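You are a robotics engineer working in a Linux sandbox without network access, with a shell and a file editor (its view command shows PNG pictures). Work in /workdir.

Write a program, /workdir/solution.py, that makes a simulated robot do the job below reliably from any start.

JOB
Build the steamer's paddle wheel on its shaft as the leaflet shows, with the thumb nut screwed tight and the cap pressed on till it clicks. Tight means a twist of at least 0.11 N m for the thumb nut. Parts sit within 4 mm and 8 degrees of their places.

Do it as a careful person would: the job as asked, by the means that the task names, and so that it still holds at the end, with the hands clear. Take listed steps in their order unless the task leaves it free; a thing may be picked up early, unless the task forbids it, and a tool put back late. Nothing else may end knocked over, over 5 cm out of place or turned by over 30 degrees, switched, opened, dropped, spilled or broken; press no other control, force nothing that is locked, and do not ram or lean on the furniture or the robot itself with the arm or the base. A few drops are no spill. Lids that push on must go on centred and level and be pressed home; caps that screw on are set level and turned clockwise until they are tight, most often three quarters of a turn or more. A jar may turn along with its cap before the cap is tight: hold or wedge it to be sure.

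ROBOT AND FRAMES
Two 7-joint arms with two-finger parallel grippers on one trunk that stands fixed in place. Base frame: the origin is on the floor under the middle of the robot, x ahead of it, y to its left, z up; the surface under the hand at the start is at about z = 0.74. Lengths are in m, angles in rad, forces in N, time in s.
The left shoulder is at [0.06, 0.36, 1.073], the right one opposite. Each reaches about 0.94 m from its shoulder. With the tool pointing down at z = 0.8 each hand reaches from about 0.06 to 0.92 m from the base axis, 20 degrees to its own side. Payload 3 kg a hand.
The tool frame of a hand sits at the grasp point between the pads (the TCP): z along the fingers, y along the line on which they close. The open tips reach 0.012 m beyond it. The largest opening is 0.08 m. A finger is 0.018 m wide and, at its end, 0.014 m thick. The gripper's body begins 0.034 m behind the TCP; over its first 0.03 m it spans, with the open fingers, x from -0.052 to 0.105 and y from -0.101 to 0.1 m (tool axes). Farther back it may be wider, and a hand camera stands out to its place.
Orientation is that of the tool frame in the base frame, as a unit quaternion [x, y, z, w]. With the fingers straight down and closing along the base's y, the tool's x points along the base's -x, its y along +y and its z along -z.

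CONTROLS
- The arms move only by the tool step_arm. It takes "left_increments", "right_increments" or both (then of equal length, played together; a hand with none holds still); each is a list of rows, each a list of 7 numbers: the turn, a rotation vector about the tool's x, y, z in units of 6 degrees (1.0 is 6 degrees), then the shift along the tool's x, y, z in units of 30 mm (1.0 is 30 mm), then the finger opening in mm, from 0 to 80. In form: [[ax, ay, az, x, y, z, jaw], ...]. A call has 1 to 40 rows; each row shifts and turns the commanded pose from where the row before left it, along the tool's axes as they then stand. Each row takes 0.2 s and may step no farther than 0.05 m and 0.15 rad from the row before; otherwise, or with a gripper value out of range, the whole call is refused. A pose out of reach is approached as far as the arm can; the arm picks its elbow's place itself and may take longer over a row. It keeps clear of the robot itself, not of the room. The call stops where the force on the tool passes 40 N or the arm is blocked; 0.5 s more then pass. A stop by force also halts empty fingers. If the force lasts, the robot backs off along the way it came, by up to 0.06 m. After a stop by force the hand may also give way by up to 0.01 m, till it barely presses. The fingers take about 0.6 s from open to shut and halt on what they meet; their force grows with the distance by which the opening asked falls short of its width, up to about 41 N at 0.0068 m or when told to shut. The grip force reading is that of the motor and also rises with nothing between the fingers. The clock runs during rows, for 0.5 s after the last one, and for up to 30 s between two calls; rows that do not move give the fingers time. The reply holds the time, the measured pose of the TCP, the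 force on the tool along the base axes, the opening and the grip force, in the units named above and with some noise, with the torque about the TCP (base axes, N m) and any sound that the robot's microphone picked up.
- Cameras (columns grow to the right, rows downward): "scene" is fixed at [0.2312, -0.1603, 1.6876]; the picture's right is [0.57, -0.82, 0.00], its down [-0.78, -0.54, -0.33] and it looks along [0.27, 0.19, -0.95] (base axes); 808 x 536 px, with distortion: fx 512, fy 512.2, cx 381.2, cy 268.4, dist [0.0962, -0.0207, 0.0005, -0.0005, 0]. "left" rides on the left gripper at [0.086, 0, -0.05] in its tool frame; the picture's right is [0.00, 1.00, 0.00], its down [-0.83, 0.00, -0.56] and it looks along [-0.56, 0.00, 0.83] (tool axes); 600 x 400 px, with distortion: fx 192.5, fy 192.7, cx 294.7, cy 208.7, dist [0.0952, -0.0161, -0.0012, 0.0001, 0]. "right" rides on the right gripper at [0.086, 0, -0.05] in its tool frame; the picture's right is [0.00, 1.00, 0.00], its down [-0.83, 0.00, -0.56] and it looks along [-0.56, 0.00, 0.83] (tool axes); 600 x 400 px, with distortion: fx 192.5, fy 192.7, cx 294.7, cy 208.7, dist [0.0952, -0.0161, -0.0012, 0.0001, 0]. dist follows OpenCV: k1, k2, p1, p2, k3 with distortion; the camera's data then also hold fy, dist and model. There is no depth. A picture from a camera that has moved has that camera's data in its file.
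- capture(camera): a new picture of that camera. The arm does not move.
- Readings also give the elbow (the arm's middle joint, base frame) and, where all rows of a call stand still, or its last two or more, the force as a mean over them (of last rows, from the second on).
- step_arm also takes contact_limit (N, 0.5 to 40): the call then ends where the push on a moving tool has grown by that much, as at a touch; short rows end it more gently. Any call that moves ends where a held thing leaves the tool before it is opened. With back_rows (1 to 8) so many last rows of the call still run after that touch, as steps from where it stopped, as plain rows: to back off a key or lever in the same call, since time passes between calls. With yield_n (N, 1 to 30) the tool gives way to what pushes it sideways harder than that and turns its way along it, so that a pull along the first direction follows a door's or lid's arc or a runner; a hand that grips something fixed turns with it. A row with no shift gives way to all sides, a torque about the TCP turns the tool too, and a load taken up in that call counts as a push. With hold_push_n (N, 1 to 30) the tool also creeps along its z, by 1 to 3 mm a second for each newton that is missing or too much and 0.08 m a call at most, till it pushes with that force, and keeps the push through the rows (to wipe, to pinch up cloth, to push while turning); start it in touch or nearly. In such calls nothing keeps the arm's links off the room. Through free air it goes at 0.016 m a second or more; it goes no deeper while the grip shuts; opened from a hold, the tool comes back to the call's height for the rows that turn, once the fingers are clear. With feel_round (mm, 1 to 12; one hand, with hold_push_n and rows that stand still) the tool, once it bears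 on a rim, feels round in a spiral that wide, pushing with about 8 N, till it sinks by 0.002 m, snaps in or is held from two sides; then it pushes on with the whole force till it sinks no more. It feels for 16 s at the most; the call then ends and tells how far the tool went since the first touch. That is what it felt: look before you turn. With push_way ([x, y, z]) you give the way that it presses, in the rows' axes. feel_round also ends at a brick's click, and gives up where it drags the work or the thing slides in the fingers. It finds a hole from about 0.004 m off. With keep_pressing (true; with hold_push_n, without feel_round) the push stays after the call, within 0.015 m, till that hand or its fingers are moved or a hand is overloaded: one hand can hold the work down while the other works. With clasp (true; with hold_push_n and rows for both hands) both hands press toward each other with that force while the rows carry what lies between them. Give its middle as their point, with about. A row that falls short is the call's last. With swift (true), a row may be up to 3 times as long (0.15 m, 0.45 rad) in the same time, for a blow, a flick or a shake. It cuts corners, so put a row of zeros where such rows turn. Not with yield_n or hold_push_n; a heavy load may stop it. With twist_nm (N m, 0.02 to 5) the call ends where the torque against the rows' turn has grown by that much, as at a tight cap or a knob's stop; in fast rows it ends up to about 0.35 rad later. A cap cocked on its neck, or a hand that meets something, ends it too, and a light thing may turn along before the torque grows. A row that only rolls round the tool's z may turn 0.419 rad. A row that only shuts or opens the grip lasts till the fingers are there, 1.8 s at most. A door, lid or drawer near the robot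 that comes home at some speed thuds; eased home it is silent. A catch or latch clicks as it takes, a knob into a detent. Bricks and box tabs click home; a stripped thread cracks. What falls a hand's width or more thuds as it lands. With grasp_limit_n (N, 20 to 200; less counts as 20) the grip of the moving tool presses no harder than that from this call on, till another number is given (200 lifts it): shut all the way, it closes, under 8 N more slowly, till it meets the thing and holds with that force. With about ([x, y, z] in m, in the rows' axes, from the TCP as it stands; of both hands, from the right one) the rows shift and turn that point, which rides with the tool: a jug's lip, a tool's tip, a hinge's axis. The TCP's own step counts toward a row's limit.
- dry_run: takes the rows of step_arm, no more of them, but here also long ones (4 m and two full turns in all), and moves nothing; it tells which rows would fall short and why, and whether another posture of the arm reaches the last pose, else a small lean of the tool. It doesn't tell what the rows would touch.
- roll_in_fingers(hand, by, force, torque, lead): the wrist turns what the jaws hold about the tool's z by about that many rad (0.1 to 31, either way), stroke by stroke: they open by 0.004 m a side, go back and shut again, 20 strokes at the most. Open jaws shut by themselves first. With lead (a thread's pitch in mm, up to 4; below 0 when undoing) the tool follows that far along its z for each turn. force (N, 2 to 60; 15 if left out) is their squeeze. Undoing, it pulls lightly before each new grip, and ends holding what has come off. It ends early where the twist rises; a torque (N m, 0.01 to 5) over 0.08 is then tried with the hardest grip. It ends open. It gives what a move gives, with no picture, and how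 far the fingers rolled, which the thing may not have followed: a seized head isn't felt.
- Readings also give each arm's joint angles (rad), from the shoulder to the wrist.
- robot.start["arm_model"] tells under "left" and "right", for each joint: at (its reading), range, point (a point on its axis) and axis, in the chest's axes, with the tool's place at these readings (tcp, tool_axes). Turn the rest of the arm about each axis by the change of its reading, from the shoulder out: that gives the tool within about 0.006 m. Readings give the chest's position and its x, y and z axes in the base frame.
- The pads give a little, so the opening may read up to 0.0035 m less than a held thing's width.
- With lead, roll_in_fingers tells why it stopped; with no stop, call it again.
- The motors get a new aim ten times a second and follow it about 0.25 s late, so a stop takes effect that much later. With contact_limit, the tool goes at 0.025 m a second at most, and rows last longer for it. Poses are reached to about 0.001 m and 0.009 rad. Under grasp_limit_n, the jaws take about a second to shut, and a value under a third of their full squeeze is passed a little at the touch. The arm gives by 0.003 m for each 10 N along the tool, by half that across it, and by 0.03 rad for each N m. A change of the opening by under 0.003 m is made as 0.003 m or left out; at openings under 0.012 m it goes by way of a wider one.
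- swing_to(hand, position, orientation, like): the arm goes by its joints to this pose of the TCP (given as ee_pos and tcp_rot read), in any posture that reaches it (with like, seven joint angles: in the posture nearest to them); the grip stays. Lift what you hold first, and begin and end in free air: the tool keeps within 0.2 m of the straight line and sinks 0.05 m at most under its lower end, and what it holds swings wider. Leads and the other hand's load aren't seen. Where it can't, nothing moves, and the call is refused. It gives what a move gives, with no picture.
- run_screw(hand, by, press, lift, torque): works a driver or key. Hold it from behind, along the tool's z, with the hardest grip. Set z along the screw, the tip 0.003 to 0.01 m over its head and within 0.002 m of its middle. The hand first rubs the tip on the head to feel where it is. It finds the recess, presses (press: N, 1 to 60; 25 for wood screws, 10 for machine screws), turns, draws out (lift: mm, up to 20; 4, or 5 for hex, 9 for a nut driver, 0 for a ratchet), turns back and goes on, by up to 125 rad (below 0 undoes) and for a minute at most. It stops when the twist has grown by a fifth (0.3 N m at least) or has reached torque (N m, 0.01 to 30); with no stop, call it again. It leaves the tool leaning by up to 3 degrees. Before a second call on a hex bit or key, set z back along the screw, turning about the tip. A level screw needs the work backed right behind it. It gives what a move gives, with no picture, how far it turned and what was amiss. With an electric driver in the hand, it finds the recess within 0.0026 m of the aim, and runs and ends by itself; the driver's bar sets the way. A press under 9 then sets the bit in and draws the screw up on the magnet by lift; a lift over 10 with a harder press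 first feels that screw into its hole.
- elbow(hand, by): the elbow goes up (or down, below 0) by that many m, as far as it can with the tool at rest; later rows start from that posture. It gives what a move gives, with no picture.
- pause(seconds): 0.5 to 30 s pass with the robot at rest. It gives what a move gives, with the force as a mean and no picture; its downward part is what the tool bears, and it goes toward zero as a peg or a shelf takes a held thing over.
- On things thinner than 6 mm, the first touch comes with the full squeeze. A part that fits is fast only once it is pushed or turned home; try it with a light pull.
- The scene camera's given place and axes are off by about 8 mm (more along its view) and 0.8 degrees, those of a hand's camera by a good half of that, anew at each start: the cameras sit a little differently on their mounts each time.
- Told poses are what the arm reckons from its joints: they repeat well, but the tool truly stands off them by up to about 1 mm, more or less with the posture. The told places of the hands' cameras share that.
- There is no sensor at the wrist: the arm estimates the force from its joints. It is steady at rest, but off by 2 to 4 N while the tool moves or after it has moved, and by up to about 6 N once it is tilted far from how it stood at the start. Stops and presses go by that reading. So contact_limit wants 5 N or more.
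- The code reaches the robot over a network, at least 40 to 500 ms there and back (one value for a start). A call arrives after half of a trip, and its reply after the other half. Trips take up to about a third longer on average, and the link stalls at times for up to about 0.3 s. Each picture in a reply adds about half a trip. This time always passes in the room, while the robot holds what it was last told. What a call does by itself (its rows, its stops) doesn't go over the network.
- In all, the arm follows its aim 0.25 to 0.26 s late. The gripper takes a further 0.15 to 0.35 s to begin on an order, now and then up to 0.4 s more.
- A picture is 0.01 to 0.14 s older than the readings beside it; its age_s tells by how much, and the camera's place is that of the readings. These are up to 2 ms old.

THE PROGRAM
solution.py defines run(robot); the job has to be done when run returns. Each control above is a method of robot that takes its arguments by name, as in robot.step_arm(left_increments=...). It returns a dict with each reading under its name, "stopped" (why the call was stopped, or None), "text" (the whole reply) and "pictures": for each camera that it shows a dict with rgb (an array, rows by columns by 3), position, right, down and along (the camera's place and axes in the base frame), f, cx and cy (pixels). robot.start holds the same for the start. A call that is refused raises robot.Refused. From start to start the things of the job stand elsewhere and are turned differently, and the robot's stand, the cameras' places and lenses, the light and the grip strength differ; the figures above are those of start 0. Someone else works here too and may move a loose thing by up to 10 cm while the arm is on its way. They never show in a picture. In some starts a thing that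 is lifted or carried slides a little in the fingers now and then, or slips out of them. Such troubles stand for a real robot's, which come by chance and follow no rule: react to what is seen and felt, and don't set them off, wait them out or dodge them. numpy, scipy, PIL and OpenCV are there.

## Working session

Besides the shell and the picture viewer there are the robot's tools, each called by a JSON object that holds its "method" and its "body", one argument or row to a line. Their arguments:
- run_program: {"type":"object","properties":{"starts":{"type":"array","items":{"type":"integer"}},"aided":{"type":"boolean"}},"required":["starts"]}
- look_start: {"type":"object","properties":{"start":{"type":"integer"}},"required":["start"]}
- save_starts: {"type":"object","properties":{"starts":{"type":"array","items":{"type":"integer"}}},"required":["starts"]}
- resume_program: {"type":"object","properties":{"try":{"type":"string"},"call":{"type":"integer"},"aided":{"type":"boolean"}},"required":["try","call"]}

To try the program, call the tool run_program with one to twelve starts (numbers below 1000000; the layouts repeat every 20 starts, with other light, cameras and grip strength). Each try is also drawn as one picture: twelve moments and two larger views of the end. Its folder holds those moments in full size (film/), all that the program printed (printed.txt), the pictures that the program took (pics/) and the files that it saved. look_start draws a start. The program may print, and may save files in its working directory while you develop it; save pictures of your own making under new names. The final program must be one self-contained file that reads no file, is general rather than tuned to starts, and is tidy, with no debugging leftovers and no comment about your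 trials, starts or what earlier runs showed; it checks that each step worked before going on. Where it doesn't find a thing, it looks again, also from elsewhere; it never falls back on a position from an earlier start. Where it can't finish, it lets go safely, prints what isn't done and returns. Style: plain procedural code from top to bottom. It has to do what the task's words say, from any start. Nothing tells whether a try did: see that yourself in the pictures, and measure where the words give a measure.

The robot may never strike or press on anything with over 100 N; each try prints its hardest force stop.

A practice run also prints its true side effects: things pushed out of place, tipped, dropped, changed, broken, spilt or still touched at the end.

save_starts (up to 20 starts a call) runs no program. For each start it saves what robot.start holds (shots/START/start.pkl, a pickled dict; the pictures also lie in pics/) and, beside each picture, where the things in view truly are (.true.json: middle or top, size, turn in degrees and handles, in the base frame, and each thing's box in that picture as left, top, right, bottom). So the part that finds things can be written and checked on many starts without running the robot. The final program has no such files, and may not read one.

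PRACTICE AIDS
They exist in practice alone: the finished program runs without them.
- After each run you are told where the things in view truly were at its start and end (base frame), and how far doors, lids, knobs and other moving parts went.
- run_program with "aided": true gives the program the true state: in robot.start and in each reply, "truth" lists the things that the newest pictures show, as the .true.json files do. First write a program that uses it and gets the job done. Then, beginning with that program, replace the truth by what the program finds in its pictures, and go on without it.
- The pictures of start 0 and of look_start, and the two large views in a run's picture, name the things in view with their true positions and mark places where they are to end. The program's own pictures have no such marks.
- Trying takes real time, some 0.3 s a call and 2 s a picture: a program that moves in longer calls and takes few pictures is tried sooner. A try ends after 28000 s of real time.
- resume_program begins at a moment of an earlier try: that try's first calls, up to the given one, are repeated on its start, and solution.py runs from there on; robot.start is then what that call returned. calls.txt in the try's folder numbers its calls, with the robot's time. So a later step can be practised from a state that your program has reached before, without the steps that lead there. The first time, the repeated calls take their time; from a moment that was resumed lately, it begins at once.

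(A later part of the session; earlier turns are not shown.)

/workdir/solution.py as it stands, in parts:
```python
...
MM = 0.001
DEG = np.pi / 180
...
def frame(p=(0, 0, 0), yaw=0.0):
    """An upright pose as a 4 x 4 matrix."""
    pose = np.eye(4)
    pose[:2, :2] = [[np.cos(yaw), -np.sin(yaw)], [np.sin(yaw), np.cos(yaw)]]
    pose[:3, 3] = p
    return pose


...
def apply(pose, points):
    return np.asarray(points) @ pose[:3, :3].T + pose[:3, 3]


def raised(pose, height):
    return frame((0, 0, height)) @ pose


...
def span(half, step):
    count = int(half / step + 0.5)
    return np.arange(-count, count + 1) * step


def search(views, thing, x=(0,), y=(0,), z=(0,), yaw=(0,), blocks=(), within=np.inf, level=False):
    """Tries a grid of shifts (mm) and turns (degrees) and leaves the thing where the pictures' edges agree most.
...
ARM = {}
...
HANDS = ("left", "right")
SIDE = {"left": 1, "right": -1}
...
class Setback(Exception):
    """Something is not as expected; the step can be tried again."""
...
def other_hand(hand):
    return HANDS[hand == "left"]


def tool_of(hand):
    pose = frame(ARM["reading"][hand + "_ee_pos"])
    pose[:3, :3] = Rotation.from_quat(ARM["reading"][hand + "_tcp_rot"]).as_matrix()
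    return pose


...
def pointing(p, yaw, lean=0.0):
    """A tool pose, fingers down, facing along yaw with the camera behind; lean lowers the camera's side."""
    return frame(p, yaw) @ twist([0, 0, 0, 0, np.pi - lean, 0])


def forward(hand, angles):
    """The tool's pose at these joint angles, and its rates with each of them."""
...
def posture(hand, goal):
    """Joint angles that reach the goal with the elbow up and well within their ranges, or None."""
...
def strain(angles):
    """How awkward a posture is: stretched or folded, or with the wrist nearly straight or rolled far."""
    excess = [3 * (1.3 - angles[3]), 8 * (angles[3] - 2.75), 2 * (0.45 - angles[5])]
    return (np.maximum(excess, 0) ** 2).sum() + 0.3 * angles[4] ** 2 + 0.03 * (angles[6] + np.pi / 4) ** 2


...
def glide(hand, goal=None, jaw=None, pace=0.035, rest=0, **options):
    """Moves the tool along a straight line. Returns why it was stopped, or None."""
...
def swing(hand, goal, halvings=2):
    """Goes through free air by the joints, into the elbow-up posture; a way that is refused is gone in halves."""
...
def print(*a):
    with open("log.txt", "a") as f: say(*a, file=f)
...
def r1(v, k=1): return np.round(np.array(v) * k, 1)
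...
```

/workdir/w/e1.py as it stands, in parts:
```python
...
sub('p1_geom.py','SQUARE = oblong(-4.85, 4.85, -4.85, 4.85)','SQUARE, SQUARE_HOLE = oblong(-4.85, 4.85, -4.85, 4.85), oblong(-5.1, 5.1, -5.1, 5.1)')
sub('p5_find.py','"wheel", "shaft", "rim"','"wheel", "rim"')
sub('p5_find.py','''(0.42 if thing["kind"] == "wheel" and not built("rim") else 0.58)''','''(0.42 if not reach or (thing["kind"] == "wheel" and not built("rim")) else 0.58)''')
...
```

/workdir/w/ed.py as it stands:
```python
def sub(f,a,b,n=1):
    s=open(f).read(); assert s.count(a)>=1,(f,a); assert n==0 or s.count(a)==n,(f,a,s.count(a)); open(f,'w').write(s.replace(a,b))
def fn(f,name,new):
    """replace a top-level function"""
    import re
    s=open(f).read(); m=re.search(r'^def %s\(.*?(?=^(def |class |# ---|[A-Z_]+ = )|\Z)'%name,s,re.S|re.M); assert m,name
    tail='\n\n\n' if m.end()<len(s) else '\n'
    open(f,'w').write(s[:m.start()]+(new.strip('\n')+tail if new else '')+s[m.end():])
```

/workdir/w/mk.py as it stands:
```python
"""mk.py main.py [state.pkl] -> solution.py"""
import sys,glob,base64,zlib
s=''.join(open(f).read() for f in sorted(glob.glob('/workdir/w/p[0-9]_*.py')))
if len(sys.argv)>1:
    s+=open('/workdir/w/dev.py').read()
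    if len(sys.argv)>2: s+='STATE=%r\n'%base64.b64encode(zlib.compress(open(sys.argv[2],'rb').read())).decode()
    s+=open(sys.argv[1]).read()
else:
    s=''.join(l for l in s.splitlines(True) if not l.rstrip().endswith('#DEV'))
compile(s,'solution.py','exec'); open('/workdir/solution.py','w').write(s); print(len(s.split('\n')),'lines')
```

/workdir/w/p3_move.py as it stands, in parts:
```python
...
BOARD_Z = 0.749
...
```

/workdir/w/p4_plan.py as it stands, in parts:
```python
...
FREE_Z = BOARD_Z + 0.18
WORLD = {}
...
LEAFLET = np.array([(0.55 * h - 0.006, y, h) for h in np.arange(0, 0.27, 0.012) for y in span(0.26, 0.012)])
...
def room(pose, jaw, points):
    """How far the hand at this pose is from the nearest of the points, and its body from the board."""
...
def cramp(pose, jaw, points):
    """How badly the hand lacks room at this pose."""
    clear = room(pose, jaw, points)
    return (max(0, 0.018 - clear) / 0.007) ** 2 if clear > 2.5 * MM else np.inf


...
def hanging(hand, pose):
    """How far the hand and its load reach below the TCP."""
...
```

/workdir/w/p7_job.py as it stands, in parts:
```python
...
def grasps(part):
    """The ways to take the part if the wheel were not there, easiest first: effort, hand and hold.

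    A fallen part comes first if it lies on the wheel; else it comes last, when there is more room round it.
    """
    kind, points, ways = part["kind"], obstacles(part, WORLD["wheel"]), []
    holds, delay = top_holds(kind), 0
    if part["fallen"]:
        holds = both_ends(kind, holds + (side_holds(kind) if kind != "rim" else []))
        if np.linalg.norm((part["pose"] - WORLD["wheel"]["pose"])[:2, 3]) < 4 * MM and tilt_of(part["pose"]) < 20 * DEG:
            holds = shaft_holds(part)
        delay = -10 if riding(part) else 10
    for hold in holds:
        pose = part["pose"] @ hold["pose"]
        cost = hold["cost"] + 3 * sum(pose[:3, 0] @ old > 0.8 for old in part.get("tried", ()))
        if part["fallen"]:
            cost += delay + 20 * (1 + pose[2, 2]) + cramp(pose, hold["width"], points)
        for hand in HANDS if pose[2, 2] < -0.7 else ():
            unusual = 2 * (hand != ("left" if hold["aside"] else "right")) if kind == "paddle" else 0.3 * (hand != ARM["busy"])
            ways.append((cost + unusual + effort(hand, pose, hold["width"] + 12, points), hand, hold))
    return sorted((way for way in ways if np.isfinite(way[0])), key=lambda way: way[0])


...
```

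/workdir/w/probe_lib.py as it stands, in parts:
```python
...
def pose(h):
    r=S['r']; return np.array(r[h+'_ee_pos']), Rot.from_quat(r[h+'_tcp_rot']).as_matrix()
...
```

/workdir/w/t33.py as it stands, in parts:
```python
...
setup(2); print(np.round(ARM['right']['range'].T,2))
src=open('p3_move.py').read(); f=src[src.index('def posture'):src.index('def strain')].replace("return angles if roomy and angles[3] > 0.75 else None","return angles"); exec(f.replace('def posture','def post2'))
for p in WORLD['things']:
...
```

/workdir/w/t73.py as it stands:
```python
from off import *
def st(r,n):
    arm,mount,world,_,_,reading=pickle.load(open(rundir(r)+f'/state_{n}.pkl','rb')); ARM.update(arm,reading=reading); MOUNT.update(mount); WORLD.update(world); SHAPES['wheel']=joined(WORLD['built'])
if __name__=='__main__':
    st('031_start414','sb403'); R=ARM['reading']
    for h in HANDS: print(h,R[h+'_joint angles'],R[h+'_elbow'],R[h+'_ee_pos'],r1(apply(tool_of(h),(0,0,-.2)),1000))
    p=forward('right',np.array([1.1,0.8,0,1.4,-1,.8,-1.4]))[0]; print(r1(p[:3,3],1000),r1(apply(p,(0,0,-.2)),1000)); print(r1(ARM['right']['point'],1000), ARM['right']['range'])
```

```bash
cd /workdir/w; python3 - <<'E'
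from ed import *
fn('p4_plan.py','effort','''
def berth(hand):
    return pointing((0.32, 0.52 * SIDE[hand], 1.05), 0)


def effort(hand, pose, jaw, points):
    """How bad a pose is to work at; infinite where it is out of reach or has no room."""
    tight = cramp(pose, jaw, points)
    angles = posture(hand, pose) if np.isfinite(tight) else None
    if angles is None or posture(hand, raised(pose, max(0.04, FREE_Z + 0.06 - pose[2, 3]))) is None:
        return np.inf
    apart = np.linalg.norm((apply(pose, (0, 0, -0.25)) - berth(other_hand(hand))[:3, 3])[:2])
    return strain(angles) + tight + (max(0, 0.27 - apart) / 0.02) ** 2
''')
fn('p4_plan.py','travel','''
def travel(hand, goal, jaw=None):
    """Goes up, across in the free air over the board, and down to the goal."""
    start, leaflet, route = ARM[hand]["aim"], apply(WORLD["leaflet"], LEAFLET), None
    for extra in np.arange(0, 0.1, 0.015):
        ends = [raised(p, max(0, FREE_Z + extra + hanging(hand, p) - p[2, 3])) for p in (start, goal)]
        first, last = (posture(hand, p) for p in ends)
        if last is None:
            continue
        route = ends
        if first is None:
            break
        way = [forward(hand, first + t * (last - first))[0] for t in np.linspace(0.1, 0.9, 7)]
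        if all(p[2, 3] - hanging(hand, p) > FREE_Z - 0.004 and room(p, 80, leaflet) > 0.005 for p in way):
            break
    if route is None:
        raise Setback(f"the {hand} hand cannot reach {np.round(goal[:3, 3], 3)}")
    if route[0][2, 3] > start[2, 3] + 2 * MM:
        glide(hand, route[0], pace=0.045)
    swing(hand, route[1])
    if glide(hand, goal, jaw, contact_limit=12):
        raise Setback("the hand met something on its way down")
''')
fn('p4_plan.py','take_turn','''
def take_turn(hand):
    """Parks the other hand out of this one's way."""
    ARM["busy"], other = hand, other_hand(hand)
    if np.linalg.norm((tool_of(other) - berth(other))[:3, 3]) > 0.02:
        travel(other, berth(other))
''')
E
cat > t74.py <<'E'
from t73 import *
st('031_start414','sb403')
for h in HANDS: print(posture(h,berth(h)), strain(posture(h,berth(h))))
E
python3 t74.py; cat ../runs/031_start414/log.txt | grep -n "saved sb325" -B6 -A40 | cut -c1-200; python3 mk.py; awk 'length>120{print FILENAME": "FNR": "length}' ../solution.py
```

```text
[-0.5510188  -0.77815288  0.          2.81562798 -0.00003191  1.10423178 -0.55115123] 0.2772962091250468
[-0.55159266 -0.77794219  0.          2.81569844  0.00004079  1.10385298 -0.55153281] 0.2778830136363622
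175-#316 t532 step_arm r {'contact_limit': 12} p[571.6 -14.7 812.7] F[-0.3 -1.1  0.8] Tz-0.02 gap33.5 gf0 
176-#318 t534 step_arm r {'contact_limit': 8} p[571.2 -13.  781.6] F[-0.4  0.5  0.3] Tz-0.15 gap33.5 gf0 
177-#319 t536 step_arm r {'contact_limit': 8} p[571.3 -14.3 763.3] F[-0.4 -1.6 -0.2] Tz-0.02 gap33.5 gf0 
178-#324 t542 swing_to r {} p[581.8  98.2 949.3] F[-0.5  0.  -0.6] Tz-0.08 gap0.0 gf23 stopped (right hand): the held thing left the tool; the commanded pose is n heard: thud
179-#325 t543 step_arm r {'contact_limit': 12} p[579.4 116.5 949.5] F[ 0.  -1.4  0.4] Tz-0.04 gap0.0 gf24 
180-Setback: the collar has left the fingers.
181:== saved sb325 at call 325 t543
182-#328 t547 step_arm r {'contact_limit': 12} p[ 608.7 -111.3  953.3] F[ 0.4 -1.5 -0.3] Tz-0.13 gap79.9 gf0 
183-  TRUTH #329 collar at [ 400. -153.  751.] off [ 400. -153.  746.] tilt 90
184-  TRUTH #329 cap at [ 442. -139.  757.] off [-4.6  4.7  0.5] tilt 0
185-#331 t550 step_arm r {'contact_limit': 12} p[605.1 -42.6 943.7] F[-0.6 -0.1  0.5] Tz0.04 gap79.9 gf0 
186-#334 t554 step_arm r {'contact_limit': 12} p[ 571.9 -100.3  951.6] F[ 0.9 -0.5 -0.2] Tz-0.07 gap79.9 gf0 
187-#337 t560 step_arm r {'contact_limit': 12} p[ 360.5 -420.2 1050. ] F[ 1.1 -0.1  0.2] Tz0.00 gap79.9 gf0 
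188-#339 t564 step_arm l {'contact_limit': 12} p[624.3 227.8 954.2] F[ 0.8 -0.5 -0.1] Tz0.12 gap79.9 gf0 
189-#342 t567 step_arm l {'contact_limit': 12} p[609.  161.4 944.1] F[ 0.1 -1.2 -0.1] Tz0.06 gap79.9 gf0 
190-#345 t571 step_arm l {'contact_limit': 12} p[587.6 221.4 952.4] F[-0.6 -1.  -2.1] Tz0.31 gap79.9 gf0 
191-  lost ['collar', 'cap']
192-#348 t607 step_arm l {'contact_limit': 12} p[ 360.2  419.8 1049.9] F[ 1.1 -0.8 -1.3] Tz0.07 gap79.9 gf0 
193-#350 t615 step_arm r {'contact_limit': 12} p[ 395.8 -171.   834.7] F[ 0.6 -1.1  1.2] Tz-0.01 gap79.9 gf0 
194-#354 t624 step_arm r {'contact_limit': 12} p[ 417.1 -152.   834.1] F[-1.1 -0.3  0.5] Tz0.03 gap79.9 gf0 
195-#358 t633 step_arm r {'contact_limit': 12} p[ 391.7 -134.1  835.1] F[ 0.3 -0.3  1.3] Tz-0.10 gap79.9 gf0 
196-  hunted collar [ 398.1 -151.9  759. ] [ 400.2 -153.3  754.1] 88.5 [89.9 87.8] truth off [-0.2  0.3 -3.1] tilt 90
197-#362 t651 step_arm r {'contact_limit': 12} p[ 438.3 -157.4  837.3] F[-0.3 -1.9  1.5] Tz0.02 gap79.9 gf0 
198-#366 t660 step_arm r {'contact_limit': 12} p[ 458.1 -138.1  838.1] F[-1.4 -0.6 -0.3] Tz0.19 gap79.9 gf0 
199-#370 t669 step_arm r {'contact_limit': 12} p[ 433.9 -120.9  837.6] F[-0.1  0.1  0.9] Tz0.10 gap79.9 gf0 
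200-  hunted cap [ 440.1 -138.4  759. ] [ 442.4 -138.9  758.8] 0.6 [116.   96.4] truth off [-0.4 -0.1 -1.8] tilt 0
201-  grasp collar right 23.2 True 22 [ 404.2 -153.7  767.5   12.9   -0.7  173.2]
202-#374 t689 step_arm r {'contact_limit': 12} p[ 411.5 -154.5  816.7] F[-0.4 -0.2  0.3] Tz0.10 gap34.3 gf0 
203-#376 t691 step_arm r {'contact_limit': 8} p[ 406.5 -154.3  782.4] F[-0.9 -0.3  0.2] Tz0.05 gap34.3 gf0 
204-#377 t692 step_arm r {'contact_limit': 8} p[ 404.2 -153.3  764.9] F[-0.9 -0.4  1.8] Tz-0.01 gap34.3 gf0 
205-#378 t695 step_arm r {'contact_limit': 5} p[ 401.9 -154.   756.3] F[-0.8 -0.4  0.8] Tz-0.05 gap34.3 gf0 
206-  set down collar -79.7 -45.0 -9.4
207-  refused [ 0.5 -0.2  0.   2.6  0.1  0.9 -2.6] [ 1.1  0.8  0.   1.4 -1.   0.8 -1.4] 2
208-  refused [ 0.8  0.2  0.   1.9 -0.4  1.  -2.1] [ 1.1  0.8  0.   1.4 -1.   0.8 -1.4] 1
209-  refused [ 0.9  0.4  0.   1.6 -0.7  1.  -1.8] [ 1.1  0.8  0.   1.4 -1.   0.8 -1.4] 0
210-Setback: it found no way there; nothing moved.
211-== saved sb387 at call 387 t704
212-  set down collar -79.7 -45.0 -9.4
213-  refused [ 0.9  0.4  0.   1.6 -0.7  1.  -1.8] [ 1.1  0.8  0.   1.4 -1.   0.8 -1.4] 2
214-  refused [ 1.   0.5  0.   1.5 -0.8  1.  -1.7] [ 1.1  0.8  0.   1.4 -1.   0.8 -1.4] 1
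215-  refused [ 1.   0.5  0.   1.5 -0.8  1.  -1.7] [ 1.1  0.6  0.   1.4 -0.8  1.  -1.6] 0
216-Setback: it found no way there; nothing moved.
217-== saved sb391 at call 391 t707
218-  set down collar -79.7 -45.0 -9.4
219-  refused [ 1.   0.5  0.   1.5 -0.8  1.  -1.7] [ 1.1  0.8  0.   1.4 -1.   0.8 -1.4] 2
220-  refused [ 1.   0.5  0.   1.5 -0.8  1.  -1.7] [ 1.1  0.6  0.   1.4 -0.8  1.  -1.6] 1
221-  refused [ 1.   0.5  0.   1.5 -0.8  1.  -1.7] [ 1.   0.6  0.   1.5 -0.8  1.  -1.7] 0
1743 lines
../solution.py: 532: 122
../solution.py: 839: 121
../solution.py: 1183: 127
../solution.py: 1355: 124
../solution.py: 1393: 121
../solution.py: 1395: 121
../solution.py: 1437: 121
../solution.py: 1666: 122
```

```bash
cd /workdir/w; sed -i 's/pointing((0.32, 0.52 \* SIDE\[hand\], 1.05), 0)/pointing((0.34, 0.53 * SIDE[hand], 1.05), 0)/' p4_plan.py; python3 mk.py; awk 'length>120{print FNR": "$0}' ../solution.py
```

```text
1743 lines
532:             return angles if (angles > low + spare).all() and (angles < high - spare).all() and angles[3] > 0.75 else None
839:     """Readies for a fit a thing that stands upright on the board, whose height each arm reckons a little differently."""
1183:             unusual = 2 * (hand != ("left" if hold["aside"] else "right")) if kind == "paddle" else 0.3 * (hand != ARM["busy"])
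1355:         if max((pose @ given)[2, 2], (pose @ waiting)[2, 2]) > 0.2 or (pose @ (waiting - given))[1, 3] * SIDE[taker] < 0.07:
1393:     """How far the held part has slid (mm) and turned (degrees) in the fingers. Views from before a slide are dropped."""
1395:     before, now = (search([view], dict(part, pose=part["grip"]), z=slides, yaw=turns, level=True) for view in views[-2:])
1437:     poses = [(frame(spots[n], yaw) @ level, clear[n]) for n in np.argsort(-clear)[:120:4] for yaw in span(165, 30) * DEG]
1666:     WORLD.update(things=[], leaflet=frame((0.88, 0, BOARD_Z)), built=[("stand", np.eye(4))], shifted=np.zeros(3), tours=0)
```

```bash
cd /workdir/w; python3 - <<'E'
from ed import *
sub('p3_move.py','''            return angles if (angles > low + spare).all() and (angles < high - spare).all() and angles[3] > 0.75 else None
''','''            within = (angles > low + spare).all() and (angles < high - spare).all()
            return angles if within and angles[3] > 0.75 else None
''')
sub('p5_find.py','Readies for a fit a thing that stands upright on the board, whose height each arm reckons a little differently.','Readies for a fit a thing that stands on the board, whose height each arm reckons a little differently.')
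sub('p7_job.py','''        for hand in HANDS if pose[2, 2] < -0.7 else ():
            unusual = 2 * (hand != ("left" if hold["aside"] else "right")) if kind == "paddle" else 0.3 * (hand != ARM["busy"])
            ways.append((cost + unusual + effort(hand, pose, hold["width"] + 12, points), hand, hold))
''','''        usual, weight = ("left" if hold["aside"] else "right", 2) if kind == "paddle" else (ARM["busy"], 0.3)
        for hand in HANDS if pose[2, 2] < -0.7 else ():
            ways.append((cost + weight * (hand != usual) + effort(hand, pose, hold["width"] + 12, points), hand, hold))
''')
sub('p7_job.py','''        if max((pose @ given)[2, 2], (pose @ waiting)[2, 2]) > 0.2 or (pose @ (waiting - given))[1, 3] * SIDE[taker] < 0.07:
''','''        upward = max((pose @ given)[2, 2], (pose @ waiting)[2, 2]) > 0.2
        if upward or (pose @ (waiting - given))[1, 3] * SIDE[taker] < 0.07:
''')
sub('p7_job.py','How far the held part has slid (mm) and turned (degrees) in the fingers. Views from before a slide are dropped.','How far the held part has slid (mm) and turned (degrees) in the fingers. Drops views from before a slide.')
sub('p7_job.py','''    before, now = (search([view], dict(part, pose=part["grip"]), z=slides, yaw=turns, level=True) for view in views[-2:])
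''','''    before, now = (search([view], dict(part, pose=part["grip"]), z=slides, yaw=turns, level=True)
                   for view in views[-2:])
''')
sub('p7_job.py','''    poses = [(frame(spots[n], yaw) @ level, clear[n]) for n in np.argsort(-clear)[:120:4] for yaw in span(165, 30) * DEG]
''','''    poses = [(frame(spots[n], yaw) @ level, clear[n])
             for n in np.argsort(-clear)[:120:4] for yaw in span(165, 30) * DEG]
''')
sub('p7_job.py','''    WORLD.update(things=[], leaflet=frame((0.88, 0, BOARD_Z)), built=[("stand", np.eye(4))], shifted=np.zeros(3), tours=0)
''','''    WORLD.update(things=[], leaflet=frame((0.88, 0, BOARD_Z)), built=[("stand", np.eye(4))])
    WORLD.update(shifted=np.zeros(3), tours=0)
''')
E
python3 mk.py; awk 'length>120{print FNR": "$0}' ../solution.py
cat > names.py <<'E'
"""undefined / unused names in solution.py"""
import ast,builtins,symtable,collections
src=open('/workdir/solution.py').read(); tree=ast.parse(src)
top=symtable.symtable(src,'s','exec'); G={s.get_name() for s in top.get_symbols() if s.is_assigned() or s.is_imported() or s.is_namespace()}
def walk(t):
    for s in t.get_symbols():
        if s.is_global() and s.is_referenced() and s.get_name() not in G and not hasattr(builtins,s.get_name()): print('undefined',t.get_name(),s.get_name())
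        if t is not top and s.is_local() and not s.is_referenced() and s.get_name() not in('_','.0') and not any(s.get_name() in [x.get_name() for x in c.get_symbols()] for c in t.get_children()): print('unused local',t.get_name(),s.get_name())
    for c in t.get_children(): walk(c)
walk(top)
use=collections.Counter(n.id for n in ast.walk(tree) if isinstance(n,ast.Name) and isinstance(n.ctx,ast.Load))
print('unused global',[g for g in G if not use[g]])
E
python3 names.py
cat > t74.py <<'E'
from t73 import *
st('031_start414','sb403')
for h in HANDS: print(posture(h,berth(h)), strain(posture(h,berth(h))))
st('031_start422','8'); parts=[t for t in WORLD['things'] if t['kind']=='paddle']
for p in parts: print([(r1(w[0]),w[1]) for w in grasps(p)])
E
python3 t74.py
```

```text
1748 lines
unused local loft smooth
unused local mouth up
unused local hand_blocks half
unused local visible_edges rivals
unused local fit blocks
unused local fit back
unused local slopes image
unused local built kind
unused local others things
unused local travel extra
unused local view_from distance
unused local view_from yaw
unused local view_from lean
unused local view_from points
unused local view_from inward
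unused local view_from short
unused local likely_spots views
unused local likely_spots colour
unused local likely_spots spread
unused local hunt known
unused local top_holds leans
unused local side_holds point
unused local side_holds leans
unused local shaft_holds short
unused local both_ends flip
unused local plan_grasp way
unused local next_slot hand
unused local next_slot points
unused local seated middle
unused local lean_in slot
unused local lean_in views
unused local lean_in blocks
unused local leaning_slots hand
unused global []
[-0.54505983 -0.68693583  0.          2.76071217 -0.00002603  1.06793234 -0.54519146] 0.009075013795901393
[-0.5456007  -0.68674458  0.          2.76077     0.00004592  1.06758558 -0.54554379] 0.009149454183202002
[(np.float64(2.1), 'right')]
[(np.float64(2.1), 'left')]
```

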